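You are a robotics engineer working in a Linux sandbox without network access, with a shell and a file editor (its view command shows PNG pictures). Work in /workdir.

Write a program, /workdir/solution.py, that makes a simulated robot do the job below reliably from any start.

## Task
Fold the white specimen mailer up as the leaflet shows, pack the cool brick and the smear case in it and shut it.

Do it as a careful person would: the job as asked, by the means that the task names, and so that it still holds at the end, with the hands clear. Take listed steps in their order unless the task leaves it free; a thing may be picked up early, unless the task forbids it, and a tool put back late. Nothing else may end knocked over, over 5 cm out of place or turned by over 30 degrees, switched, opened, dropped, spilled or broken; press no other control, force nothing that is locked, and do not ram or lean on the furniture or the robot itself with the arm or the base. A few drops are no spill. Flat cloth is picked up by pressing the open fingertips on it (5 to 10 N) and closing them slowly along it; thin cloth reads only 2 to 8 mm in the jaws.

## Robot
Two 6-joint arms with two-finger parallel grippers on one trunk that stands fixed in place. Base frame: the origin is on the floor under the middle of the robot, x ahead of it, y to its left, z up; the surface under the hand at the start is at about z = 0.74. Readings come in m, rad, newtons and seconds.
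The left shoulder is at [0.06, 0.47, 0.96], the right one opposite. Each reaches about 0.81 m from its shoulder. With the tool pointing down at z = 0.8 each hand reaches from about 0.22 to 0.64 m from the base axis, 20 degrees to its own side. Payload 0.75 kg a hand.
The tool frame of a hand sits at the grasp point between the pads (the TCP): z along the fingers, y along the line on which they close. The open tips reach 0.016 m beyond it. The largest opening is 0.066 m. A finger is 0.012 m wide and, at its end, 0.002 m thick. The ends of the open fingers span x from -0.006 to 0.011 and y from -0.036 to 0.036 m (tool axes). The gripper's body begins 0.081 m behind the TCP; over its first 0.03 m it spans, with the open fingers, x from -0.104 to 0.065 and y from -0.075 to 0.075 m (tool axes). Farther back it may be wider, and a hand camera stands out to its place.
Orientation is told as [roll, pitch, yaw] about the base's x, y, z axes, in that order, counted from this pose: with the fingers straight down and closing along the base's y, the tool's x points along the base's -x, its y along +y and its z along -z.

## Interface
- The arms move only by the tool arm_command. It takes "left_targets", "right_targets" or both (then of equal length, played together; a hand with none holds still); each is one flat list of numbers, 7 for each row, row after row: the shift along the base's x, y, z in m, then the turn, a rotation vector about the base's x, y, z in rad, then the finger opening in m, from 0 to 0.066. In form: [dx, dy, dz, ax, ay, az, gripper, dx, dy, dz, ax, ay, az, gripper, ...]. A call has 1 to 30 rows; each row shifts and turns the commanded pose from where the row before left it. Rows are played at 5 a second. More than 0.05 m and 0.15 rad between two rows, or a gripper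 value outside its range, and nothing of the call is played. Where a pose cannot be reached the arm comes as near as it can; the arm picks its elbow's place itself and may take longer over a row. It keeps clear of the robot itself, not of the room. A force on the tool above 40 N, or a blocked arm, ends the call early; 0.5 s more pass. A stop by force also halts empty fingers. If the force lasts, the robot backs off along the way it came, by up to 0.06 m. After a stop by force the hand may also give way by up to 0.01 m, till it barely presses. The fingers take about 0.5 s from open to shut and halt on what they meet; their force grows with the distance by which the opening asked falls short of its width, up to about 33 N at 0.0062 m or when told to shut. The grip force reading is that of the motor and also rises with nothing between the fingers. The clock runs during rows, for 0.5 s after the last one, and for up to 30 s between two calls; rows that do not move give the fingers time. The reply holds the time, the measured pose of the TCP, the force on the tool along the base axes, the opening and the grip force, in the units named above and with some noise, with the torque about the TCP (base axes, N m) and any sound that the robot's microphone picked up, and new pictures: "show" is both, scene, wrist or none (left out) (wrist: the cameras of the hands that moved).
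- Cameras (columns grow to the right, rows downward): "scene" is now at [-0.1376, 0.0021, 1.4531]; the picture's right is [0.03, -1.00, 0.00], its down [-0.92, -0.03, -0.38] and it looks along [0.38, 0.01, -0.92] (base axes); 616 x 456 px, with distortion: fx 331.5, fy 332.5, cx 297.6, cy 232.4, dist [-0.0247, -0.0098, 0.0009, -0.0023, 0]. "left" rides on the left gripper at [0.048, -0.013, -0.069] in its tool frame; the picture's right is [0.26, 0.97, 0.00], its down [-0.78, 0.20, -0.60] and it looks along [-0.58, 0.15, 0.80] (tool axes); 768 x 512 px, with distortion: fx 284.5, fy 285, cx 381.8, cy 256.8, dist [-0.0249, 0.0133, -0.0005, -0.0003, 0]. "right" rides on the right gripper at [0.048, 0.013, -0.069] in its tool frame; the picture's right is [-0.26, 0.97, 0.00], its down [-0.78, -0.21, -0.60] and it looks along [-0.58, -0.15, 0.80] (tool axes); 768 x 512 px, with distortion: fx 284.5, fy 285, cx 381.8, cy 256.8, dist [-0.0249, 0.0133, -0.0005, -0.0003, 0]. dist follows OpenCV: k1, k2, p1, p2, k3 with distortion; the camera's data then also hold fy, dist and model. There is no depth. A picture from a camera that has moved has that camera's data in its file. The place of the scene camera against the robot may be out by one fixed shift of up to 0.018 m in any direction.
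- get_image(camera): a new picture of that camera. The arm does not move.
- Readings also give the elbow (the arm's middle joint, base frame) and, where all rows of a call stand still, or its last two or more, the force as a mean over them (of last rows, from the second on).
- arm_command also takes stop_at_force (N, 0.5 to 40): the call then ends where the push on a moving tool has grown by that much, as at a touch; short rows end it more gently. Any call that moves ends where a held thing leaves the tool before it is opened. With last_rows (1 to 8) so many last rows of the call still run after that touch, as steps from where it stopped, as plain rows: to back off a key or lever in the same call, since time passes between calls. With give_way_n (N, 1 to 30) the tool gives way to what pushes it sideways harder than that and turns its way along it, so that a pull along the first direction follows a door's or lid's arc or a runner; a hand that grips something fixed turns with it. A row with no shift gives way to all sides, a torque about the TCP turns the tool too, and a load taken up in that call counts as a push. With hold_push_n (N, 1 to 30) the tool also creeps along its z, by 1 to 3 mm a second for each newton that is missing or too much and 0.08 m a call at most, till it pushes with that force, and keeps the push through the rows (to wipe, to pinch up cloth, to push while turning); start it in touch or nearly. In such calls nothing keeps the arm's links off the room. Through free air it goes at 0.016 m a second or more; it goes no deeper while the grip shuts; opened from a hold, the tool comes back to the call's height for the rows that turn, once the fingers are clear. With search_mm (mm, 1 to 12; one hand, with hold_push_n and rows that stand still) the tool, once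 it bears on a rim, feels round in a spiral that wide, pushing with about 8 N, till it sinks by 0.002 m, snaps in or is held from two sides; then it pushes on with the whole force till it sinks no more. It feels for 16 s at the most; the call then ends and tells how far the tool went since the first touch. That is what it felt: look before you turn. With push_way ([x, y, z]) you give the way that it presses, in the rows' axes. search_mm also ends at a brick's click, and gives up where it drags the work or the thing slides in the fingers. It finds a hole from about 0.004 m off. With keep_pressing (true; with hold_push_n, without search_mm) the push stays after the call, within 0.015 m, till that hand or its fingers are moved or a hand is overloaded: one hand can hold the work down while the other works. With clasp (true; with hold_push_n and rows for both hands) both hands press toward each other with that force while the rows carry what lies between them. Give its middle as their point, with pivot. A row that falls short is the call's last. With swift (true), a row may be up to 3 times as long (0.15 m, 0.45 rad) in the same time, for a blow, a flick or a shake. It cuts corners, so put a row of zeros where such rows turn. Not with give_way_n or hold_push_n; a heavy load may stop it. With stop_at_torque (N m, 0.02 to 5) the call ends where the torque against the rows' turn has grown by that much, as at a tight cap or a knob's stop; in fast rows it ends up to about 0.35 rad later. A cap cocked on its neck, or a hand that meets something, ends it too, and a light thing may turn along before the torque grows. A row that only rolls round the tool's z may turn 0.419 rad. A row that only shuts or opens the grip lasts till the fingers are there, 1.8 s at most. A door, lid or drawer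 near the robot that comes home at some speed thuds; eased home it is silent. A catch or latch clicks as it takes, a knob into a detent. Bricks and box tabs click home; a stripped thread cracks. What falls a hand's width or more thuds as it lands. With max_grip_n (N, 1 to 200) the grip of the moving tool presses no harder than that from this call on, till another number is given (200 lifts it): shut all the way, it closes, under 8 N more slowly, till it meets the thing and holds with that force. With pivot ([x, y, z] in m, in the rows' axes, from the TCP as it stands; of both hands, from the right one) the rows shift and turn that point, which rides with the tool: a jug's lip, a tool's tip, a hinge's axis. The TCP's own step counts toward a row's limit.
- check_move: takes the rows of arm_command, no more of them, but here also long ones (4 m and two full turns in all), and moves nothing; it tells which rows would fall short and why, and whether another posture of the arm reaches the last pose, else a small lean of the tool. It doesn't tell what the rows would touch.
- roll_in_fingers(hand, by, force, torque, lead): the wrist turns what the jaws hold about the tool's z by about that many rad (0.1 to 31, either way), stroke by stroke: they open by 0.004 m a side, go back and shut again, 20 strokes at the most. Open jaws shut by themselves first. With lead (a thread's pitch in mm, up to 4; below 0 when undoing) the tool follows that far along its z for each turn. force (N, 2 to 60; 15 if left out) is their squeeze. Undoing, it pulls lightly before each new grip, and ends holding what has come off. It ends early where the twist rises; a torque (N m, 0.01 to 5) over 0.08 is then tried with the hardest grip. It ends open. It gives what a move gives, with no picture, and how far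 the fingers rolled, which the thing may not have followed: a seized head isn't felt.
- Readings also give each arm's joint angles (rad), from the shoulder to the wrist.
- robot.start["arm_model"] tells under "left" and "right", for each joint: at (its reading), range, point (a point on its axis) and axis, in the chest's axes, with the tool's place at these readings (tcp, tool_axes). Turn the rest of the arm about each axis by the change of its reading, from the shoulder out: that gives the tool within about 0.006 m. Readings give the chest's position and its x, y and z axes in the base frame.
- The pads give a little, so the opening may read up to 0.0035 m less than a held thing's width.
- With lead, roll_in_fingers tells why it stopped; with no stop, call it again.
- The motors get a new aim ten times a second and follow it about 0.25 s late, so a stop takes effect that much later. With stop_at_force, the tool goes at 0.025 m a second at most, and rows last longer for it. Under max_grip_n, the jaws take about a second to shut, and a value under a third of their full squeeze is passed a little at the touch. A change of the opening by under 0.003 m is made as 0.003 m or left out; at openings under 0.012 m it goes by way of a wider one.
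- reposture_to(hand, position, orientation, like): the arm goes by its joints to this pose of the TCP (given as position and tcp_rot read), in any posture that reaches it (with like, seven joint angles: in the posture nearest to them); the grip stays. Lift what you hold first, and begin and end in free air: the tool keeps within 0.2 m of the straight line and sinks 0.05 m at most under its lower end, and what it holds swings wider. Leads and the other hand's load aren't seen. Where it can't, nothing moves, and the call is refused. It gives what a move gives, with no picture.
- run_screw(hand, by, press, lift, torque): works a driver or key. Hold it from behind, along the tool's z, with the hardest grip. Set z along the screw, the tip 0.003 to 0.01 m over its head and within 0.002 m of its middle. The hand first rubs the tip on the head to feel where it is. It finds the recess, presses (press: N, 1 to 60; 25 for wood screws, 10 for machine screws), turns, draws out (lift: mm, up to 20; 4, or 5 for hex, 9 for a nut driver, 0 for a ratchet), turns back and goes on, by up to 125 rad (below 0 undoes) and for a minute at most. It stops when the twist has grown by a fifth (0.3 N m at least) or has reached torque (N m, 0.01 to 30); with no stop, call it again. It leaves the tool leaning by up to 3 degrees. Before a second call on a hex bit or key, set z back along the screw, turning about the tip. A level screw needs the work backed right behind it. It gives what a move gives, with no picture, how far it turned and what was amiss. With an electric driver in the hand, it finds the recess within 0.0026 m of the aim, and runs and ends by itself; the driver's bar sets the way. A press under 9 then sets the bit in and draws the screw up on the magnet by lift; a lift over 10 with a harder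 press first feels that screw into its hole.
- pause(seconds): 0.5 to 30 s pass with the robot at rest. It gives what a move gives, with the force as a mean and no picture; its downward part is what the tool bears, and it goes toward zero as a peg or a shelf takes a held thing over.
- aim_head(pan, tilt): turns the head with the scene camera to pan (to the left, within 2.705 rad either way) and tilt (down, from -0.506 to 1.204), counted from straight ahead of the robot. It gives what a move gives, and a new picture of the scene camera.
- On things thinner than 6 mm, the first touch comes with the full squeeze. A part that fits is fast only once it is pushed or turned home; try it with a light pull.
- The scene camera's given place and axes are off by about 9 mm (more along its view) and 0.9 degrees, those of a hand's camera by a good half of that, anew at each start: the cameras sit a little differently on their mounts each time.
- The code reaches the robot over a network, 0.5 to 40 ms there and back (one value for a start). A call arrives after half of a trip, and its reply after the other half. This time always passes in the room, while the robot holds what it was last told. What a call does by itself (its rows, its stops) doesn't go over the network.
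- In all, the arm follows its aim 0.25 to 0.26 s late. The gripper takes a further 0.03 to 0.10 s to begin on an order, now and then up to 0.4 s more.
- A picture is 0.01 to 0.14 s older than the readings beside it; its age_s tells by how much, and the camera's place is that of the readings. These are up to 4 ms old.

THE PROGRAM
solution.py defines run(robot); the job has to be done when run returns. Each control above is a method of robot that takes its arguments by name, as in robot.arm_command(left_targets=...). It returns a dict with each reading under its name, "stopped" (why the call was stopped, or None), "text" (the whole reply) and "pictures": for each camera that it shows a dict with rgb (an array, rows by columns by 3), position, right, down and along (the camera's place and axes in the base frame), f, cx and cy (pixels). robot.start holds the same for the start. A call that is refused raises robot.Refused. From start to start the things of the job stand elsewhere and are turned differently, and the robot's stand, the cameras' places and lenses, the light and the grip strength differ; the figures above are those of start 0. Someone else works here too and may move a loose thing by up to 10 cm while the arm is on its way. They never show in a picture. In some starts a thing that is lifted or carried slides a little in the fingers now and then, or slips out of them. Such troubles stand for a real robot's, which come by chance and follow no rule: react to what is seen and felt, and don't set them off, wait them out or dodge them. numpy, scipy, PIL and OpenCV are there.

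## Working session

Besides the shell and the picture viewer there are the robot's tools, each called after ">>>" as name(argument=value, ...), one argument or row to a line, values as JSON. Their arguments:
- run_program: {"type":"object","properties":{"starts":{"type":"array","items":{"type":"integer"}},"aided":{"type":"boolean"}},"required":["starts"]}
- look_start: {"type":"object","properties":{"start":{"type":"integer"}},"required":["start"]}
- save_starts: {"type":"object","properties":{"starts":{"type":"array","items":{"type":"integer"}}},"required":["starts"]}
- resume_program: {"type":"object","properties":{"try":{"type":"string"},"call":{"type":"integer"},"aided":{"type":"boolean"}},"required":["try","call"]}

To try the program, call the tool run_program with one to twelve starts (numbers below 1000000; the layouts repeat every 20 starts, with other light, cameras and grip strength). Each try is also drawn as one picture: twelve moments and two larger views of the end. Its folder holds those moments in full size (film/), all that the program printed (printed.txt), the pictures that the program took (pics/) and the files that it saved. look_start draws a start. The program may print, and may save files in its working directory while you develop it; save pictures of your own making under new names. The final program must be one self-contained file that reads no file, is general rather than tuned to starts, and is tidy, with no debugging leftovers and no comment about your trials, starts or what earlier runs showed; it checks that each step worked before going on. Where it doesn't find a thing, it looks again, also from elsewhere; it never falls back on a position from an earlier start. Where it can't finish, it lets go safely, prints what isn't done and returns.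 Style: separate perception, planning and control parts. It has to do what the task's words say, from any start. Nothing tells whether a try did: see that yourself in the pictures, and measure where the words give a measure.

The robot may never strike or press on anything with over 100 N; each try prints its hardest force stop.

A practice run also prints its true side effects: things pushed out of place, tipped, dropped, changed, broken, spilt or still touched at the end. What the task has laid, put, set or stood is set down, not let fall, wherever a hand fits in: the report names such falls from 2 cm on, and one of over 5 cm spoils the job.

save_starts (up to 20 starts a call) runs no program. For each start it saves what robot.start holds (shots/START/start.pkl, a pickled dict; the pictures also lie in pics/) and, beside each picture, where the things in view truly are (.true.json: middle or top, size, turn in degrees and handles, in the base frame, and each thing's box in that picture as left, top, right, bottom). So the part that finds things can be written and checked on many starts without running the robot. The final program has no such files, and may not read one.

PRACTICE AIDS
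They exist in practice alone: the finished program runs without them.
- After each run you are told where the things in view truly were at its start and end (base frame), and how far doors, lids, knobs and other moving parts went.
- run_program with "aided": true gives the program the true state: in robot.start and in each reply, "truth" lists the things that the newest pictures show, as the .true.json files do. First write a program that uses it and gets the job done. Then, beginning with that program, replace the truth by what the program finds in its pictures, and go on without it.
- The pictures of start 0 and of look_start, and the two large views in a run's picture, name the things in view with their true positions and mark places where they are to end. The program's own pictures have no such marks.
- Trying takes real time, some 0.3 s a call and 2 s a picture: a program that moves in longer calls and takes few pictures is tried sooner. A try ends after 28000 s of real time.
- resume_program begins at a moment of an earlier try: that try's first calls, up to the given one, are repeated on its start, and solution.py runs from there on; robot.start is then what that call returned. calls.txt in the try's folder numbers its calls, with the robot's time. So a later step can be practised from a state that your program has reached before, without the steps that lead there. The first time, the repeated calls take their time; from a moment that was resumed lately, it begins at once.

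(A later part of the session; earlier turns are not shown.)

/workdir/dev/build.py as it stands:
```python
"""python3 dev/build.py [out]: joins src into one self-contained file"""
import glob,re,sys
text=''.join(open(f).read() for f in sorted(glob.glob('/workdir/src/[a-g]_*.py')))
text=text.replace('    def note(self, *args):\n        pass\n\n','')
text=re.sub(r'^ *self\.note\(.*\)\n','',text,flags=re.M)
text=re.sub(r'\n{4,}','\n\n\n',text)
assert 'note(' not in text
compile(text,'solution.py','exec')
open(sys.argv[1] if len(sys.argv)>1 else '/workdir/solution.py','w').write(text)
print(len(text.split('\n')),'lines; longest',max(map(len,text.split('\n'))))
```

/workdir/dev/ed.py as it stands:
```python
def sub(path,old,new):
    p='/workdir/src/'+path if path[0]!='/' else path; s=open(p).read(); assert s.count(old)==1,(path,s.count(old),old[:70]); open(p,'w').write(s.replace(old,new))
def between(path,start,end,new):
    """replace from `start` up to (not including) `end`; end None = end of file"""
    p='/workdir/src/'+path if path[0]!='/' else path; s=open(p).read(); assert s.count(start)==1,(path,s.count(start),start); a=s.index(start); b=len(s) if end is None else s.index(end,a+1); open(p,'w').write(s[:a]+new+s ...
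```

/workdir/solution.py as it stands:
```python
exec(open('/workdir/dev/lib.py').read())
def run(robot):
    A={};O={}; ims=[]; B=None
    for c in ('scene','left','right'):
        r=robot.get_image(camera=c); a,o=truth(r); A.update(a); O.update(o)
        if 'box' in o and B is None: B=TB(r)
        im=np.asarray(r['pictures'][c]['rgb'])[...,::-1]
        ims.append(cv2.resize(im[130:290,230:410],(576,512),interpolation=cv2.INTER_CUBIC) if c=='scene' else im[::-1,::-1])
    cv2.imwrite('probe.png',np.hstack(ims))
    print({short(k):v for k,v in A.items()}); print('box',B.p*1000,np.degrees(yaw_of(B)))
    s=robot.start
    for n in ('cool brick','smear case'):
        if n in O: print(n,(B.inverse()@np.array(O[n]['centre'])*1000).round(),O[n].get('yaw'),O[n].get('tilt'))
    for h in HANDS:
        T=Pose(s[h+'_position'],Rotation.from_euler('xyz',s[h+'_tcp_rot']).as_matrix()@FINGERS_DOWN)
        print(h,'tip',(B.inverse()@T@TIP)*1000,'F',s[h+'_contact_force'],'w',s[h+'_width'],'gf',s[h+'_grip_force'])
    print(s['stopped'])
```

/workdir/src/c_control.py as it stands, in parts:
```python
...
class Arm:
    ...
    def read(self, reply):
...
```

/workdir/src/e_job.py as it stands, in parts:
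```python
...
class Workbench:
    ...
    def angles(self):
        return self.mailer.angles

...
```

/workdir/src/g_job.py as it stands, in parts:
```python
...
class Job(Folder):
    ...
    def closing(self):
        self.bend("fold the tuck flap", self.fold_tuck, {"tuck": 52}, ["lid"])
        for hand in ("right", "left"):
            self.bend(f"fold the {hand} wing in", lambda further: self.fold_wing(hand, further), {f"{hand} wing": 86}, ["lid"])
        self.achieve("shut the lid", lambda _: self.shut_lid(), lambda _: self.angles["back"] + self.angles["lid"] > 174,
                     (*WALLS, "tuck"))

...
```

```bash
cd /workdir && cat src/b_track.py
```

```text
# ---- following the mailer while it is folded ----

def lineage(name):
    return [] if name == "base" else [name] + lineage(PANELS[name].parent)


def edge_samples():
    """Points on all cut edges and creases: their panel's number, place, outward direction, and whether cut."""
    rows = []
    for number, (name, rim) in enumerate(rim_samples(5 * MM).items()):
        beyond = rim[:, :2] + 2.5 * MM * rim[:, 2:]
        joined = {other: inside_polygon(panel.outline, beyond) for other, panel in PANELS.items()}
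        to_child = np.any([joined[other] & (PANELS[other].parent == name) for other in PANELS], 0)
        cut = ~joined.get(PANELS[name].parent, to_child)
        tab = (np.abs(rim[:, 3]) > 0.9) & (np.abs(np.abs(rim[:, 0]) - 0.03) < 0.014)
        vague = name.endswith("inner") & (tab | ~cut)
        rows.append(np.c_[np.full(len(rim), number), rim, cut][~to_child & ~vague])
    rows = np.vstack(rows)
    level = np.zeros(len(rows))
    return rows[:, 0].astype(int), np.c_[rows[:, 1:3], level + CARD / 2], np.c_[rows[:, 3:5], level], rows[:, 5] > 0


EDGE_PANEL, EDGE_PLACE, EDGE_OUTWARD, EDGE_CUT = edge_samples()
EDGE_TURNS_WITH = {crease: np.array([crease in lineage(name) for name in PANELS])[EDGE_PANEL] for crease in CREASES}


def card_depth(panels, eye, rays):
    """How far along each unit ray from `eye` the nearest panel lies."""
    depth = np.full(len(rays), np.inf)
    for name, pose in panels.items():
        start, ways, outline = pose.inverse() @ eye, rays @ pose.R, PANELS[name].outline
        distance = (CARD / 2 - start[2]) / (ways[:, 2] + 1e-12)
        spots = start[:2] + distance[:, None] * ways[:, :2]
        hit = (distance > 0) & (distance < depth) & ((spots > outline.min(0)) & (spots < outline.max(0))).all(1)
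        hit[hit] = inside_polygon(outline, spots[hit])
        depth[hit] = distance[hit]
    return depth


class Edges:
    """The mailer's edges that a view should show: steps from card to the background, brown lines amid card, and
    the groove of the unfolded tuck flap, which tells the lean of the lid before the white leaflet."""

    def __init__(self, view, mailer, chosen=slice(None)):
        self.view, panels, eye = view, mailer.panels(), view.pose.p
        numbers = np.arange(len(EDGE_PANEL))[chosen]
        cut = EDGE_CUT[numbers]
        R = np.array([pose.R for pose in panels.values()])[EDGE_PANEL[numbers]]
        middle = np.array([pose.p for pose in panels.values()])[EDGE_PANEL[numbers]]
        middle += np.einsum("nij,nj->ni", R, EDGE_PLACE[numbers])
        outward = np.einsum("nij,nj->ni", R, EDGE_OUTWARD[numbers])
        distance = np.linalg.norm(middle - eye, axis=1, keepdims=True)
        sight, pixel = (middle - eye) / distance, distance / view.focal[0]
        facing = -R[:, :, 2] * np.sign(dots(R[:, :, 2], sight))[:, None]
        along = np.cross(facing, outward)
        across = np.cross(sight, along)
        across /= np.linalg.norm(across, axis=1, keepdims=True)

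        beyond = middle + (CARD / 2 + 2.5 * pixel) * across - eye
        behind = card_depth(panels, eye, beyond / np.linalg.norm(beyond, axis=1, keepdims=True))
        line = np.isfinite(behind)
        groove = line & ~cut & EDGE_TURNS_WITH["tuck"][numbers] & (dots(R[:, :, 2], sight) < -0.3) & (mailer.angles["tuck"] < 30)
        points = middle + (groove | ~line)[:, None] * CARD / 2 * np.where((groove | cut)[:, None], facing, across)
        pixels, normals = image_normals(view, points, along, across)
        width = cut * np.maximum(dots(view.project(points - CARD * facing) - pixels, normals), 0)
        seen = (np.minimum(card_depth(panels, eye, sight), behind) > distance[:, 0] - 4 * MM) & view.shows(points)
        seen &= groove | ~line | ((width > 1.3) & (behind > distance[:, 0] + 8 * MM))
        self.numbers, self.points, self.pixels, self.normals = numbers[seen], points[seen], pixels[seen], normals[seen]
        self.line, self.groove, self.width = line[seen], groove[seen], width[seen]
        fall = np.maximum(-sight[seen, 2], 1e-3)
        self.plain = self.line | (eye[0] + sight[seen, 0] * (eye[2] - TABLE_Z) / fall < LEAFLET_FOOT)

    def search(self, radius):
        """How far out each edge really lies, in pixels, and which were found."""
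        if len(self.pixels) == 0:
            return np.zeros(0), np.zeros(0, bool)
        view, offsets = self.view, np.arange(-radius - 0.5, radius + 0.6, 0.5)
        tangent = self.normals[:, None, ::-1] * (1, -1)

        def colour(shift):
            pixels = self.pixels[:, None] + (offsets + np.reshape(shift, (-1, 1)))[..., None] * self.normals[:, None]
            return sum(sample(view.rgb, pixels + k * tangent) for k in (-2, 0, 2)) / 3

        table, card = view.tints
        inner, outer = view.whiteness(colour(-1)), view.whiteness(colour(1))
        far = colour(self.width + 2.5)
        brown = warmth(colour(self.width / 2)) > card + 0.1
        step = (outer < 0.72 * inner) & (np.abs(warmth(colour(-2.5)) - card) < 0.2)
        step &= ((warmth(far) < (table + card) / 2) & (far[..., 2] > 0.3 * inner)) | (brown & (self.width > 1.5)[:, None])

        flanks = np.minimum(*(view.whiteness(colour(k * (self.width / 2 + 1))) for k in (-1, 1)))
        core = sum(colour(k * self.width / 3) for k in (-1, 0, 1)) / 3
        valley = (view.whiteness(core) < 0.7 * flanks) & (warmth(core) > card + 0.1)

        banks = [colour(k).sum(-1) for k in (-3, 3, 6)]
        dip = np.min(banks, 0) - core.sum(-1)
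        faint = (core.sum(-1) > 0.8 * np.max(banks, 0)) & (np.abs(warmth(core) - card) < 0.2)

        kinds = [self.groove[:, None], self.line[:, None], True]
        strength = np.select(kinds, [dip, flanks - view.whiteness(core), inner - outer])
        offset, height = strongest_step(strength, np.select(kinds, [faint, valley, step], False), offsets, radius)
        return offset, height > 12

    def support(self, radius, penalty):
        """Edges that are found count for the mailer's shape; plain ones that are missing count against it."""
        offset, found = self.search(radius)
        return np.where(found, 0.7 - 0.5 * np.minimum((offset / radius) ** 2, 1), -penalty * self.plain).sum()

    def share_found(self):
        return (self.search(2.0)[1] & self.plain).sum() / max(self.plain.sum(), 40)


CREASE_RANGES = {"front": (-3, 120), "back": (-3, 120), "lid": (-48, 96), "tuck": (-15, 111), "ear": (-54, 132),
                 "wing": (-24, 102), "outer": (0, 96), "inner": (0, 100)}
TOP_SHARE = 0.82    # the wall's narrow top is not seen by itself: it is taken to bend this much for each degree of the inner wall


def turned(mailer, crease, angle):
    top = {crease.replace("inner", "top"): TOP_SHARE * angle} if crease.endswith("inner") else {}
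    return mailer.bent({crease: angle, **top})


def scan_crease(views, mailer, crease, reach):
    """The mailer with one crease turned to where the pictures show it."""
    kind, start = crease.split()[-1], mailer.angles[crease]
    angles = start + np.arange(-reach, reach + 1, 1.5 if kind == "inner" else 3.0)
    angles = np.unique(np.clip(angles, *CREASE_RANGES[kind]))
    chosen = EDGE_PANEL == list(PANELS).index(crease) if kind == "outer" else EDGE_TURNS_WITH[crease]

    def evidence(shape, edges=slice(None), penalty=1.2):
        support = sum(Edges(view, shape, edges).support(3.0, penalty) for view in views)
        return support - 0.1 * penalty * abs(shape.angles[crease] - start)

    scores = np.array([evidence(turned(mailer, crease, angle), chosen, 0.3) for angle in angles])
    peaks = [k for k in np.argsort(-scores) if scores[k] == scores[max(k - 3, 0):k + 4].max()]
    shapes = [turned(mailer, crease, angles[k]) for k in peaks[:3]]
    if kind == "outer":
        shapes = [scan_crease(views, shape, crease.replace("outer", "inner"), reach) for shape in shapes]
    return max(shapes + [mailer], key=evidence)


def fit_mailer(views, mailer, creases, radii, chosen=slice(None)):
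    """Adjusts the mailer's place, the given creases and, a little, the cameras' poses to the edges found."""
    count = 3 + len(creases)
    spread = np.r_[0.05, 0.05, 0.3, [0.2] * len(creases), np.tile([0.008] * 3 + [0.0015] * 3, len(views))]
    for radius in radii:
        panels, centre = mailer.panels(), mailer.pose.p
        slopes, offsets, strayed = [], [], [np.zeros(count)]
        for k, view in enumerate(views):
            edges = Edges(view, mailer, chosen)
            offset, found = edges.search(max(radius / 2, 2) if view.camera == "scene" else radius)
            points, normals = edges.points[found], edges.normals[found]
            pull = np.stack([dots(view.project(points + 1e-4 * e) - edges.pixels[found], normals) / 1e-4 for e in np.eye(3)], 1)
            moment = np.cross(points - centre, pull)
            rows = np.zeros((len(points), len(spread)))
            rows[:, :3] = np.c_[pull[:, :2], moment[:, 2]]
            for column, crease in enumerate(creases, 3):
                pose, panel = panels[crease], PANELS[crease]
                rows[:, column] = np.cross(points - pose @ panel.pivot, pull) @ (pose.R @ panel.axis)
                rows[:, column] *= EDGE_TURNS_WITH[crease][edges.numbers[found]] * (1 + TOP_SHARE * crease.endswith("inner"))
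            rows[:, count + 6 * k:count + 6 * k + 6] = -np.c_[moment, pull]
            moved = view.pose @ view.expected.inverse()
            strayed.append(np.r_[vec_rot(moved.R), moved @ centre - centre])
            slopes.append(rows)
            offsets.append(offset[found])
        slopes, offsets, change = np.vstack(slopes), np.concatenate(offsets), np.zeros(len(spread))
        for scale in np.geomspace(radius, max(radius / 6, 0.5), 6):
            weights = 0.4 / (1 + ((offsets - slopes @ change) / scale) ** 2)
            change = np.linalg.solve(slopes.T * weights @ slopes + np.diag(spread ** -2),
                                     slopes.T @ (weights * offsets) - np.concatenate(strayed) / spread ** 2)
        mailer = Mailer(Pose(centre + (*change[:2], 0), rot_z(change[2]) @ mailer.pose.R), mailer.angles)
        for crease, turn in zip(creases, change[3:]):
            mailer = turned(mailer, crease, mailer.angles[crease] + np.degrees(turn))
        for view, six in zip(views, change[count:].reshape(-1, 6)):
            view.pose = Pose(centre) @ nudge(six) @ Pose(-centre) @ view.pose
    return mailer


def search_mailer(view, mailer, reach, turns):
    """The mailer moved to where its outline against the table fits a view best."""
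    table, card = view.tints
    split, lit = (table + card) / 2, view.rgb.max(-1) > 50
    is_table, is_card = (np.float32(lit & mask) for mask in (warmth(view.rgb) < split, warmth(view.rgb) > split))
    shifts = np.mgrid[-reach:reach + MM:5 * MM, -reach:reach + MM:5 * MM, 0:1].reshape(3, -1).T
    best = (-np.inf, mailer)
    for turn in turns:
        tried = Mailer(mailer.pose @ Pose(R=rot_z(turn)), mailer.angles)
        edges = Edges(view, tried, slice(None, None, 2))
        pixels, out = view.project(edges.points[~edges.line] + shifts[:, None]), 2.5 * edges.normals[~edges.line]
        if pixels.size:
            scores = (sample(is_card, pixels - out) * sample(is_table, pixels + out)).sum(1)
            scores -= 30 * np.linalg.norm(shifts, axis=1) + 3 * abs(turn)
            if scores.max() > best[0]:
                best = (scores.max(), Mailer(tried.pose.shifted(shifts[scores.argmax()]), mailer.angles))
    return best[1]


def locate_mailer(scene, mailer):
    """The mailer moved to where the scene camera shows it, or None if it does not."""
    best, most = None, 0.35
    for reach, widest in ((0.03, 12), (0.12, 36), (0.2, 72)):
        found = search_mailer(scene, mailer, reach, np.radians(np.arange(-widest, widest + 1, 4)))
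        found = fit_mailer([scene], found, [], (8, 4, 4))
        share, scene.pose = Edges(scene, found).share_found(), scene.expected
        if share > most + 0.05:
            best, most = found, share
        if most > 0.8 - 2 * (reach - 0.03):
            break
    return best


def refine_mailer(views, mailer, creases):
    """Where the mailer is and how the given creases stand, once its place is roughly known."""
    for view in views:
        view.pose = view.expected
    steady = ~np.any([EDGE_TURNS_WITH[crease] for crease in creases] + [np.zeros(len(EDGE_PANEL), bool)], 0)
    if sum(Edges(view, mailer, steady).plain.sum() for view in views) > 100:
        mailer = fit_mailer(views, mailer, [], (12, 8, 5), steady)
    for reach in (180, 18):
        for crease in creases:
            mailer = scan_crease(views, mailer, crease, reach)
        mailer = fit_mailer(views, mailer, creases, (8, 6, 4, 3, 2))
    return mailer


def track_mailer(views, guesses, creases):
    """The mailer as the views show it, the first being the scene camera's, and the share of its edges that they show.

    The guesses are tried in turn till one leads to a good fit: where the scene camera finds each, then where each was.
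    """
    best, most = None, 0.0
    for search, enough in ((True, 0.85), (False, 0.72)):
        for guess in guesses:
            if most > enough:
                break
            views[0].pose = views[0].expected
            start = (search and locate_mailer(views[0], guess)) or guess
            mailer = refine_mailer(views, start, sorted(creases, key=CREASES.index))
            share = np.mean([Edges(view, mailer).share_found() for view in views])
            if share > most:
                best, most = mailer, share
    return best, most


def shape_guesses(expected, before):
    """How the mailer may look after an attempt: as expected, halfway there, or as it was."""
    guesses = [expected]
    if max(abs(expected.angles[crease] - before[crease]) for crease in CREASES) > 5:
        for share in (0.65, 0.0):
            guesses.append(expected.bent({crease: angle + share * (expected.angles[crease] - angle)
                                          for crease, angle in before.items()}))
    return guesses


# ---- the things to be packed ----

def paint(rgb, item):
    """Where a top view has the item's colour."""
    if item.colour == "red":
        return rgb[..., 0] > 1.5 * rgb[..., 1:].max(-1) + 10
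    warm, lit = warmth(rgb), rgb[..., 2] >= 0.55 * np.percentile(rgb[..., 2], 95)
    return lit & (warm < min(np.percentile(warm[lit], 35), -0.2) - 0.3)


def locate_item(view, item, near, reach):
    """The pose of an item that lies flat within `reach` of a point at the level of its foot, or None."""
    cell, height = 1.5 * MM, item.size[2]
    us, vs = (np.arange(-r - 0.08, r + 0.08, cell) for r in np.broadcast_to(reach, 2))
    rgb = view.top_view(Pose(near), us, vs, height)
    painted = cv2.morphologyEx(np.uint8(paint(rgb, item)), cv2.MORPH_CLOSE, np.ones((9, 9), np.uint8))
    hulls = [cv2.convexHull(c) for c in cv2.findContours(painted, cv2.RETR_EXTERNAL, cv2.CHAIN_APPROX_SIMPLE)[0]]
    shares = np.array([cv2.contourArea(hull) for hull in hulls]) * cell ** 2 / np.prod(item.size[:2])
    if not ((shares > 0.2) & (shares < 2.2)).any():
        return None
    hull = hulls[np.argmin(np.abs(shares - 1.2))]
    seen = -np.float32(rgb[..., 2] > 0.5 * np.percentile(rgb[..., 2], 95))
    cv2.fillPoly(seen, [hull], 1.0)
    column, row = hull[:, 0].mean(0).round().astype(int)
    centre, half, play = near + (us[row], vs[column], 0), 50, 24
    seen = np.pad(seen, half + play)[row:row + 2 * (half + play) + 1, column:column + 2 * (half + play) + 1]
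    eye, best = view.pose.p - centre, (-np.inf, None)
    for yaw in np.radians(np.arange(-90, 90, 1.5)):
        corners = np.mgrid[-0.5:0.5:2j, -0.5:0.5:2j, 0:1:2j].reshape(3, -1).T * item.size @ rot_z(yaw).T
        corners = eye + (corners - eye) * (height - eye[2]) / (corners[:, 2:] - eye[2])
        shape = np.zeros((2 * half + 1, 2 * half + 1), np.float32)
        cv2.fillPoly(shape, [cv2.convexHull(np.int32(16 * (corners[:, 1::-1] / cell + half)))], 1.0, shift=4)
        scores = cv2.matchTemplate(seen, shape, cv2.TM_CCORR)
        if scores.max() > best[0]:
            shift = (np.argwhere(scores > scores.max() - 10).mean(0) - play) * cell
            best = (scores.max(), Pose(centre + (*shift, 0), rot_z(yaw)))
    return best[1]
```

```bash
cd /workdir && cat src/d_plan.py; cat dev/lib.py dev/stub.py
```

```text
# ======================================================================================
# Planning
# ======================================================================================

EASY = 0.25     # rad: an arm that stays so far from its limits moves freely


def rpy_pose(position, roll, pitch, yaw):
    return Pose(position, rot_z(yaw) @ rot_y(pitch) @ rot_x(roll) @ FINGERS_DOWN)


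def parked(hand):
    return rpy_pose((0.30, 0.40 * SIDE[hand], 1.0), 0, 0, 0)


def attitude(lean_u, lean_v, yaw):
    """Fingers down, turned by `yaw`, with the wrist leaning toward u and v; all in degrees.

    At no yaw the fingers close along v and the camera is on the robot's side.
    """
    return rot_vec(np.radians([-lean_v, lean_u, 0])) @ rot_z(np.radians(yaw)) @ FINGERS_DOWN


def lowest_corner(R, opening=0.0, outward=None):
    """The lowest corner of the fingertips (tool frame); of one pad only if the way `outward` to it is given."""
    sides = (1, -1) if outward is None else (np.sign(R[:, 1] @ outward),)
    across = opening / 2 + (TIP_THICKNESS if outward is None else 0)
    corners = np.array([(x, s * across, TIP[2]) for x in TIP_EDGES for s in sides])
    return corners[np.argmin(corners @ R[2])]


def placed(point, R, contact=TIP):
    """The tool pose that has `contact` (tool frame) at `point`."""
    return Pose(np.asarray(point, float) - R @ contact, R)


def survey_poses(hand, blank):
    """Hand poses from which the camera sees the blank, in postures that differ in every joint."""
    s = SIDE[hand]
    shift = np.clip(s * blank.p[1], -0.02, 0.12)
    spots = [(0.30, 0.10, 0.93, 0, 0, 0.5), (0.33, 0.08, 0.92, -0.6, 0, 0), (0.30, 0.08, 0.84, -0.15, -0.3, -0.3),
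             (0.36, 0.24, 0.87, -0.55, 0, -1.57), (0.33, 0.15, 0.96, 0.1, 0.2, -1.57),
             (0.44, 0.17, 0.90, -0.2, 0.3, -2.1), (0.40, 0.14, 0.92, -0.3, 0, -2.8)]
    return [rpy_pose((x, s * (y + shift), z), s * roll, pitch, s * yaw) for x, y, z, roll, pitch, yaw in spots]


def watching(hand):
    """A hand's pose, in the mailer's frame, from which its camera sees all of the mailer."""
    s = SIDE[hand]
    return placed(mm(-65, 140 * s, 175), attitude(-8, 32 * s, -30 * s))


def touching(point, R, opening=0.0):
    """The tool pose with the middle of the fingertips over `point` and their lowest corner at its height."""
    pose = placed(point, R)
    return pose.shifted((0, 0, point[2] - (pose @ lowest_corner(R, opening))[2]))


def ease(hand, pose):
    """How far an arm stays from its limits at a pose."""
    q = inverse(hand, pose)
    return -1.0 if q is None else min(joint_margin(q), q[4] - 0.1, q[2] - 0.3)


def block_grips(hand):
    """A hand's poses in the frame of a flat block: across its upper half, leaning along it."""
    s = SIDE[hand]
    return [Pose(R=rot_z(turn)) @ touching(mm(0, 0, 4.5), attitude(0, lean * s, -90 * s), OPEN)
            for lean in (16, 24, 8, 3) for turn in (-np.pi / 2, np.pi / 2)]


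def fingertip_poses(hand, item):
    """A shut hand's poses with its tip on an item, the most upright ones first."""
    s = SIDE[hand]
    leans = sorted(product((0, 15, -15, 30, -30, 45, -45), (10, 30, -10, 45, -30)), key=np.linalg.norm)
    spots = [(0, 0, 1), (0.2, 0, 1), (-0.2, 0, 1), (0, 0.33, 1), (0, -0.33, 1), (0.38, 0, 1), (-0.38, 0, 1)]
    return [touching(item.pose @ (spot * item.size), attitude(lean_u, lean_v * s, yaw * s))
            for spot in spots for lean_u, lean_v in leans for yaw in (-90, -135, -45, 0)]


def dragging_poses(hand, angles):
    """A shut hand's poses in the mailer's frame with its tip on the side flap if that is flat, and else on the base."""
    s = SIDE[hand]
    v = 125 if angles[f"{hand} outer"] < 10 else 37
    spots = [(30, 8), (10, 0), (-12, -8)] if angles["front"] < 10 else [(-12, -8), (0, 0)]
    if angles["back"] < 15:
        spots += [(42, 20), (46, 30), (-35, -15)]
    return [touching(mm(u, s * v, CARD / MM), attitude(lean, s * out, 90 * s)) for out in (17, 28) for u, lean in spots]


def easiest(room, frames, poses, opening):
    """The first of the poses that, in each of the frames, is easy for the arm and clear for the hand; None if none will do."""
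    def comfort(pose):
        reach = min(EASY, *(ease(room.hand, pose.shifted((0, 0, z))) for z in (0, 0.08)))
        return reach if reach > 0.13 and room.gap(inverse(room.hand, pose), opening) > 0 else 0

    best, most = None, 0
    for pose in poses:
        least = min(comfort(frame @ pose) for frame in frames)
        if least > most:
            best, most = pose, least
        if most == EASY:
            break
    return best


def lookout_poses(hand):
    """Hand poses from which the camera sees, between them, all of the hand's half of the table."""
    s = SIDE[hand]
    return [rpy_pose((x, s * y, 0.98), 0, 0, s * yaw)
            for x, y, yaw in ((0.30, 0.40, 0), (0.33, 0.30, -1.5), (0.36, 0.12, -1.6), (0.40, 0.30, -2.8))]


# ---- touching the card ----

def against(angles, name, spot, R, opening=0.0, finger=None):
    """The tool pose with a fingertip at `spot` (u, v in mm) of a panel's outer face, backed off till it only touches.

    All is in the mailer's frame. With an open hand, `finger` points from its middle to the finger that touches.
    """
    panel = panel_poses(angles)[name]
    outward = -panel.R[:, 2]
    sides = (1, -1) if finger is None else (int(np.sign(R[:, 1] @ finger)),)
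    tips = np.array([(x, s * (opening / 2 + y), TIP[2]) for x in TIP_EDGES for s in sides for y in (0, TIP_THICKNESS)])
    pose = placed(panel @ mm(*spot, 0), R, tips.mean(0))
    points = pose.inverse() @ (panel @ (panel_points(name) * (1, 1, 0)))
    fingers = hand_solids("left", round(opening / MM))
    depths = [fingers[(1 - s) // 2].last_exit(points, -R.T @ outward) for s in sides]
    return pose.shifted(max(*depths, ((tips.mean(0) - tips) @ R.T @ outward).max()) * outward)


def under_edge(angles, name, spot, R, opening, finger, depth=0.0):
    """The tool pose with one pad on the lower rim of a panel at `spot`, `depth` from the pad's tip."""
    return placed(panel_poses(angles)[name] @ mm(*spot, 0), R, lowest_corner(R, opening, finger) - (0, 0, depth))


def wing_pinch(back, lid, twist=0, wing=0, front=0, depth=30, ramp=0, opening=CARD):
    """The right hand's pose round the lid's right wing, with the mailer tipped over its front crease by `front`."""
    poses = panel_poses({"back": back, "lid": lid, "right wing": wing, "front": front})
    pad = np.array([TIP[0], -opening / 2, TIP[2] - depth * MM])
    pose = poses["front"].inverse() @ poses["right wing"] @ placed(mm(178, -136.6, 0), attitude(0, ramp - 90, 0), pad)
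    return pose @ Pose(R=rot_z(np.radians(twist)))


def front_push(angle, lean, opening):
    """The right hand's pose with its near pad on the outside of the front wall."""
    wall, R = panel_poses({"front": angle})["front"], rot_y(np.radians(lean)) @ attitude(0, -12, 90)
    corner = lowest_corner(R, opening, (-1, 0, 0))
    pose, side = placed(wall @ mm(-101, 40, 0), R, corner), np.sign(corner[1])
    overlap = side * (pose.inverse() @ (wall @ mm(-114.7, 40, 0)))[1] - opening / 2
    return pose.shifted(max(overlap, 0) * side * R[:, 1])


def wall_grip(hand, height, rock=0):
    """A hand's pose astride its side wall, with the fingertips at that height (mm), rocked inward by so many degrees."""
    s = SIDE[hand]
    middle = mm(-5, 95 * s, (60 + height) / 2)
    return Pose(middle, rot_x(np.radians(s * rock))) @ placed(mm(0, 0, (height - 60) / 2), attitude(-18, 0, 0))


def flap_angles(side, outer, top, inner):
    return {f"{side} outer": outer, f"{side} top": top, f"{side} inner": inner}


def between(knots, parts):
    """The rows of a table with evenly spaced rows put in."""
    knots = np.array(knots, float)
    return np.vstack([knots[:1]] + [np.linspace(a, b, parts + 1)[1:] for a, b in zip(knots, knots[1:])])


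# ---- keeping clear ----

class Room:
    """What a hand and its load must keep clear of: the furniture, the given points, and the other hand."""

    def __init__(self, hand, points, other_joints, other_opening, load=None):
        self.hand = hand
        self.carried = [load.solid()] if load else []
        other = hand_skin(OTHER[hand], forward(OTHER[hand], other_joints), other_opening)
        self.points = np.vstack([points, other])
        self.margins = np.r_[np.full(len(points), CARD / 2), np.full(len(other), 12 * MM)]

    def gap(self, q, opening):
        tool, joints, _ = arm_chain(self.hand, q)
        solids = hand_solids(self.hand, round(opening / MM)) + self.carried
        x, _, z = (tool @ np.vstack([solid.skin for solid in solids])).T
        leaflet = (LEAFLET_FOOT - x) * np.cos(LEAFLET_LEAN) + (z - TABLE_Z) * np.sin(LEAFLET_LEAN)
        gaps = [z.min() - TABLE_Z, np.maximum(x - PLATFORM_FRONT, z - PLATFORM_TOP).min(),
                np.maximum(leaflet, z - LEAFLET_TOP).min()]
        elbow, forearm = joints[2], joints[3] - joints[2]
        along = np.clip((self.points - elbow) @ forearm / FOREARM ** 2, 0, 1)
        gaps.append(np.linalg.norm(self.points - elbow - along[:, None] * forearm, axis=1).min() - FOREARM_RADIUS)
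        local = tool.inverse() @ self.points
        near = np.linalg.norm(local - (0, 0, -0.1), axis=1) < 0.19
        if near.any():
            gaps += [(solid.distances(local[near]) - self.margins[near]).min() for solid in solids]
        return min(gaps)


def joint_line(start, end):
    """Joint angles from `start` (left out) to `end`, one row apart."""
    count = 1 + int(np.max(np.abs(end - start) / (0.05, 0.06, 0.08, 0.12, 0.1, 0.12)))
    return list(np.linspace(start, end, count + 1)[1:])


def plan_transit(room, start, end, opening):
    """The shortest of several joint paths from `start` to `end` that keeps well clear of everything."""
    hand = room.hand

    def escapes(q):
        pose = forward(hand, q)
        shifts = [(0, 0, rise) for rise in (0.04, 0.09, 0.16)]
        shifts += [-back * pose.R[:, 2] for back in (0.05, 0.11)]
        shifts += [(-back, SIDE[hand] * out, rise) for back in (0, 0.05) for out, rise in ((0.08, 0.08), (0.15, 0.14))]
        found = [inverse(hand, pose.shifted(shift)) for shift in shifts]
        return [[]] + [[via] for via in found if via is not None and joint_margin(via) > 0.08 and via[4] > 0.2]

    ends = [(forward(hand, q).p, room.gap(q, opening)) for q in (start, end)]
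    known = {}

    def spare(a, b):
        """By how much the line from a to b has more room than is asked for; less is asked near the path's ends."""
        key = a.tobytes() + b.tobytes()
        if key not in known:
            known[key] = 0.0
            for q in joint_line(a, b):
                place = forward(hand, q).p
                asked = min([18 * MM] + [gap - 3 * MM + 0.15 * np.linalg.norm(place - p) for p, gap in ends])
                known[key] = min(known[key], room.gap(q, opening) - asked)
                if known[key] < -12 * MM:
                    break
        return known[key]

    aside = inverse(hand, parked(hand))
    routes = [[start, *out, *middle, *back, end] for out in escapes(start) for back in escapes(end) for middle in ([], [aside])]
    routes.sort(key=lambda route: sum(len(joint_line(a, b)) + 2 for a, b in zip(route, route[1:])))
    best, most = None, -12 * MM
    for route in routes:
        least = 0.0
        for a, b in zip(route, route[1:]):
            least = min(least, spare(a, b))
            if least <= most:
                break
        if least > most:
            best, most = route, least
        if most >= 0:
            break
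    if best is None:
        raise Setback(f"no free way for the {hand} hand")
    return [start] + [q for a, b in zip(best, best[1:]) for q in joint_line(a, b)]
import glob,pickle,json
for _f in sorted(glob.glob('/workdir/src/[a-y]_*.py')): exec(compile(open(_f).read(),_f,'exec'))
np.set_printoptions(precision=2,suppress=True,linewidth=200)
def mkview(cam,r,pic=None):
    pic=pic or r['pictures'][cam]
    if cam=='scene': return View(cam,pic)
    tool=Pose(r[cam+'_position'],Rotation.from_euler('xyz',r[cam+'_tcp_rot']).as_matrix()@FINGERS_DOWN)
    qm=np.array(r[cam+'_joint angles'])[[0,1,3,4,5,6]]; q=inverse(cam,tool,qm)
    if q is None or abs(q-qm).max()>0.01: q=qm
    return View(cam,pic,q,tool)
NAMES={'front wall':'front','back wall':'back','tuck flap':'tuck','lid':'lid'}
for _s in HANDS:
    for a,b in (('front ear','front ear'),('back ear','back ear'),('lid wing','wing'),('outer wall','outer'),('wall top','top'),('inner wall','inner')): NAMES[f'{_s} {a}']=f'{_s} {b}'
def truth(reply):
    ang={};other={}
    for t in reply.get('truth',[]):
        n=t['name'].replace('white specimen mailer','').strip()
        if 'now' in t: ang[NAMES[n]]=t['now']
        else: other[n or 'box']=t
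    return ang,other
def short(n): return ''.join(w[0] for w in n.split()).upper() if ' ' in n else n
LAST={}
def tell(rig,tag=''):
    ang,o=truth(rig.reply); b=o.get('box',{})
    extra=[l for l in rig.reply['text'].split('\n') if not l.startswith(('time_s','left_','right_','chest','head')) and 'joints allow' not in l]
    print(f"#{rig.robot.n} {tag}",' '.join(f'{short(k)}={v:.1f}' for k,v in sorted(ang.items()) if abs(v-LAST.get(k,0))>0.7),f'n{len(ang)}',[round(x*1000) for x in b.get('centre',[])],b.get('yaw'),b.get('tilt') or ''); LAST.update({k:v for k,v in ang.items() if abs(v-LAST.get(k,0))>0.7})
class Counter:
    def __init__(s,r,n=0): s._r=r; s.n=n; s.start=r.start; s.Refused=r.Refused
    def __getattr__(s,k):
        f=getattr(s._r,k)
        def g(**kw):
            s.n+=1; r=s.last=f(**kw)
            ex=[l for l in r.get('text','').split('\n') if l.strip() and not l.startswith(('time_s','left_','right_','chest','head')) and 'joints allow' not in l and 'picture' not in l and l!='taken' and 'stops so far' not in l]
            if ex: print(f' <{s.n}',*[re.sub(r'stopped in row (\d+) \((.).*held thing left.*',r'\2slip',l.replace('; the commanded pose is now the measured one','').replace('heard: ',''))[:150] for l in ex],end='>')
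            return r
        return g
def save(rig,name,**kw):
    r=rig.robot; rig.robot=None; rep=rig.reply; rig.reply=None
    d=dict(arms={h:dict(vars(a),aim=(a.aim.p,a.aim.R),reading=None) for h,a in rig.arms.items()},cal=rig.calibration.values,n=r.n,kw={k:(('Pose',v.p,v.R) if isinstance(v,Pose) else v) for k,v in kw.items()})
    pickle.dump(d,open(name+'.pkl','wb')); rig.robot=r; rig.reply=rep; print('saved',name,'at call',r.n)
def load(robot,path):
    d=pickle.load(open(path,'rb')); rig=Rig(Counter(robot,d['n'])); rig.calibration.values=d['cal']
    for h,a in rig.arms.items():
        v=d['arms'][h]; a.aim=Pose(*v['aim']); a.grip=v['grip']; a.sense=v['sense']
    return rig,{k:(Pose(*v[1:]) if isinstance(v,tuple) and v[0]=='Pose' else v) for k,v in d['kw'].items()}
def tip(rig,h,box,c=TIP): return (box.inverse()@rig.tool(h)@c)*1000
def M(*a): return np.array(a,float)*MM
def snap(rig,name,cams=('scene',)):
    ims=[]
    for c in cams:
        v=rig.look(c); im=v.raw[...,::-1]
        if c=='scene': im=cv2.resize(im[60:330,130:490],None,fx=512/270,fy=512/270,interpolation=cv2.INTER_CUBIC)
        else: im=im[::-1,::-1]
        ims.append(im)
    cv2.imwrite(f'v_{rig.robot.n:03d}_{name}.jpg',np.hstack(ims))
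import copy
SNAP={}; NOTES={}
def _plain(v):
    if isinstance(v,Pose): return ('Pose',v.p.copy(),v.R.copy())
    if isinstance(v,dict): return {k:_plain(x) for k,x in v.items()}
    return copy.deepcopy(v)
def _rich(v):
    if isinstance(v,tuple) and len(v)==3 and isinstance(v[0],str) and v[0]=='Pose': return Pose(*v[1:])
    if isinstance(v,dict): return {k:_rich(x) for k,x in v.items()}
    return v
def _snap(rig):
    if not hasattr(rig.robot,'n'): return
    SNAP[rig.robot.n]=_plain(dict(arms={h:dict(aim=a.aim,grip=a.grip,sense=a.sense,goal=a.goal,turning_point=a.turning_point,push=a.push) for h,a in rig.arms.items()},cal=rig.calibration.values,notes={k:(v() if callable(v) else v) for k,v in NOTES.items()}))
def _wrap(name):
    f=getattr(Rig,name)
    def g(self,*a,**k):
        _snap(self)
        try: return f(self,*a,**k)
        finally: _snap(self)
    setattr(Rig,name,g)
for _n in ('play','grip','look'): _wrap(_n)
import atexit; atexit.register(lambda: SNAP and pickle.dump(SNAP,open('states.pkl','wb')))
def padcal(c): return {k:(v if k=='scene' else np.r_[v,np.zeros(18-len(v))]) for k,v in c.items()}
def resume(robot,run,call):
    S=pickle.load(open(f'/workdir/runs/{run}/states.pkl','rb')); SNAP.update({k:v for k,v in S.items() if k<=call})
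    d=_rich(S[max(k for k in S if k<=call)]); rig=Rig(Counter(robot,call)); rig.calibration.values=padcal(d['cal'])
    for h,a in rig.arms.items(): vars(a).update(d['arms'][h])
    NOTES.update(d['notes']); return rig
def true_box(rig):
    """Box pose from truth (yaw from panel centres where there are some)."""
    ang,o=truth(rig.reply); b=o['box']; c=np.array(b['centre']); yaw=np.radians(b['yaw']+90)
    return table_pose(c[0],c[1],yaw)
def ang(rig): return truth(rig.reply)[0]
def D(**k): return {n.replace('_',' '):v for n,v in k.items()}
def press(rig,h,pose,force,grip=None):
    g=None if grip is None else {h:grip}
    rig.follow({h:[pose.shifted((0,0,0.02))]},g,step=0.02,free=True)
    rig.follow({h:[pose.shifted((0,0,0.005))]},step=0.004,free=True)
    rig.follow({h:[pose]},step=0.002,pushes={h:(0,0,-1)})
    at=Pose((*pose.p[:2],rig.tool(h).p[2]),pose.R)
    rig.follow({h:[pose]*2},pushes={h:[(0,0,-force/2),(0,0,-force)]})
    return at
def tipdown(pt,R,w=0): 
    c=lowest_corner(R,w); P=placed(pt,R,TIP); return P.shifted((0,0,pt[2]-(P@c)[2]))
def look_truth(rig): rig.look('scene')
LOG=[]
_send=Rig.send
def _logged(self,rows,options):
    ok=_send(self,rows,options)
    r=self.reply
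    LOG.append(dict(n=getattr(self.robot,'n',0),moved=list(rows),opt=options,ok=ok,t=r['time_s'],**{h:dict(aim=(a.aim.p,a.aim.R),q=a.joints.copy(),F=np.array(r.get(h+'_mean force',r[h+'_contact_force'])),T=np.array(r[h+'_torque']),sense=a.sense.copy(),w=a.width) for h,a in self.arms.items()}))
    return ok
Rig.send=_logged
atexit.register(lambda: LOG and pickle.dump(LOG,open('log.pkl','wb')))
def TB(reply):
    """true box pose, refined from panel pivots"""
    a,o=truth(reply); b=o['box']; yaw=np.radians(b['yaw']+90); src=[(0,0)]; dst=[b['centre'][:2]]
    for t in reply['truth']:
        n=NAMES.get(t['name'].replace('white specimen mailer','').strip())
        if n and PANELS[n].parent=='base': src.append(PANELS[n].pivot[:2]); dst.append(t['pivot'][:2])
    src=np.array(src,float); dst=np.array(dst)
    f=lambda x: np.r_[((src@rot_z(x[2])[:2,:2].T+x[:2]-dst)/0.0003).ravel(),(x[2]-yaw)/0.005]
    x=least_squares(f,[*b['centre'][:2],yaw]).x
    return table_pose(*x)
exec(open('/workdir/dev/clear.py').read())

BRIEF=('squared','half','gripped')
class Dev(Job):
    """the job, with records and comparison against the truth"""
    talk=False; snaps=False; cams=('scene',); watch='right'
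    def __init__(s,rig):
        super().__init__(rig)
        if NOTES.get('B') is not None: s.mailer=Mailer(NOTES.get('B'),NOTES.get('A')); s.last_seen=dict(s.angles)
        NOTES['B']=lambda:s.mailer and s.mailer.pose; NOTES['A']=lambda:s.mailer and s.mailer.angles
        for it in s.items:
            it.pose=NOTES.get(it.name); NOTES[it.name]=lambda it=it:it.pose
        s.seen={}; look=rig.look
        def looking(c):
            v=look(c); s.seen[c]=rig.robot.last; return v
        rig.look=looking
    B=property(lambda s:s.mailer.pose)
    def record(s,kind,prior,**extra):
        rig=s.rig; pics={}; A={}; O={}; B=None
        for c,r in s.seen.items():
            p=dict(r['pictures'][c]); a,o=truth(r); A.update(a); O.update(o)
            p['rgb']=cv2.imencode('.jpg',np.asarray(p['rgb'])[...,::-1],[cv2.IMWRITE_JPEG_QUALITY,97,cv2.IMWRITE_JPEG_SAMPLING_FACTOR,cv2.IMWRITE_JPEG_SAMPLING_FACTOR_444])[1]; pics[c]=p
            if c=='scene' and 'box' in o: B=TB(r)
        _snap(rig)
        pickle.dump(_plain(dict(pics=pics,A=A,O=O,B=B,prior=prior and dict(pose=prior.pose,angles=prior.angles),cal=rig.calibration.values,arms={h:dict(joints=a.joints,reading=a.reading,width=a.width) for h,a in rig.arms.items()},**extra)),open(f'{kind}_{rig.robot.n:03d}.pkl','wb'))
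        return B,A,O
    def measure(s,*creases):
        s.seen={}; prior=s.mailer; before=s.last_seen
        try: super().measure(*creases)
        finally: B,A,O=s.record('m',prior,creases=creases,before=before)
        print(f' #{s.rig.robot.n}',*(s.B.p[:2]*1000).round().astype(int),f'{np.degrees(yaw_of(s.B)):.0f}°',*[f'{short(c)}={s.angles[c]:.0f}'+(f'(true {A[c]:.0f})' if abs(A.get(c,s.angles[c])-s.angles[c])>3.5 and 'inner' not in c else '') for c in sorted(creases,key=CREASES.index)],*([f'c{s.certainty:.2f}'] if s.certainty<0.85 else []),end=';')
    def look_at(s,item,camera):
        s.seen={}; guess=item.pose
        try: super().look_at(item,camera)
        finally: s.record('i',s.mailer,item=item.name,guess=guess)
        g=item.pose.gap(guess); print(f' #{s.rig.robot.n} {g[0]*1000:.0f}mm {np.degrees(g[1]):.0f}°',end=';')
    def achieve(s,aim,attempt,*a,**k):
        def told(number):
            _snap(s.rig); print(f"\n@{s.rig.robot.n} {aim.replace('the ','')}{' AGAIN' if number else ''}:",end=''); attempt(number)
        return super().achieve(aim,told,*a,**k)
    def st(s,t,h=None,c=TIP): tell(s.rig,f"{t} "+(f"{tip(s.rig,h,s.B,c).round(1)} F{s.rig.arms[h].force.round(0)} w{s.rig.arms[h].width*1000:.1f}" if h else ''))
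    def note(s,*a):
        if a[0]=='strains': print(f' {len(a[1])} strains max {a[1].max()}',end=''); return
        if a[0]=='landed': print(' z',*a[1].values(),end=','); return
        if a[0] in BRIEF and 'truth' in s.rig.robot.start:
            h='left' if s.angles['left outer']>20 else 'right'; s.rig.look(h); A=ang(s.rig) or truth(s.rig.robot.last)[0]; A=truth(s.rig.robot.last)[0]
            print(f" {a[0]}",'/'.join(f"{A.get(h+' '+k,np.nan):.0f}" for k in ('outer','top','inner')),f"F{s.rig.arms[h].force[2]:.0f}",end=','); return
        if not s.talk: return
        if s.snaps: snap(s.rig,str(a[0]).replace(' ','')[:12],s.cams)
        else:
            for c in s.cams: s.rig.look(c)
        print(); s.st(' '.join(map(str,a)),s.watch)
def whole(d,*steps):
    try:
        for step in steps or (d.work,): step()
        print('\nDONE')
    except Unfinished as e: print('\nUNFINISHED',e)
    d.clear_hands()
def dispatch(robot,table):
    """picks the (run, call) whose time matches the resumed moment"""
    def when(run,call):
        for l in open(f'/workdir/runs/{run}/calls.txt'):
            w=l.split()
            if w and w[0]==str(call): return float(w[1])
        return 1e9
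    t=robot.start['time_s']
    if t<1: return whole(Dev(Rig(Counter(robot))))
    key=min(table,key=lambda k:abs(when(*k)-t)); print('resumed',key)
    table[key](Dev(resume(robot,*key)))
def loud(d,watch,*cams):
    d.talk=True; d.snaps=True; d.watch=watch; d.cams=cams or ('scene',)
exec(open('/workdir/dev/lib.py').read())
def run(robot):
    dispatch(robot,{})
```

```bash
cd /workdir && python3 - <<'E'
exec(open('dev/ed.py').read())
sub('g_job.py','self.angles["lid"] > 174','self.angles["lid"] > 177')
E
cp dev/stub.py solution.py && python3 dev/dry.py 2>&1 | grep -E "hand|platform|leaflet|table|margin|pitch|reach |dry|Error|line|UNF|DONE" | tail; python3 dev/build.py
```

```text
  ! hold:206 land:183 left platform 5
  ! land:186 press:180 left platform 4
  ! crease_front:167 lift_off:230 left platform 4
  ! <lambda>:73 shut_lid:567 left platform -2
DONE
dry ok 387 calls 9.0 s
2403 lines; longest 130
```

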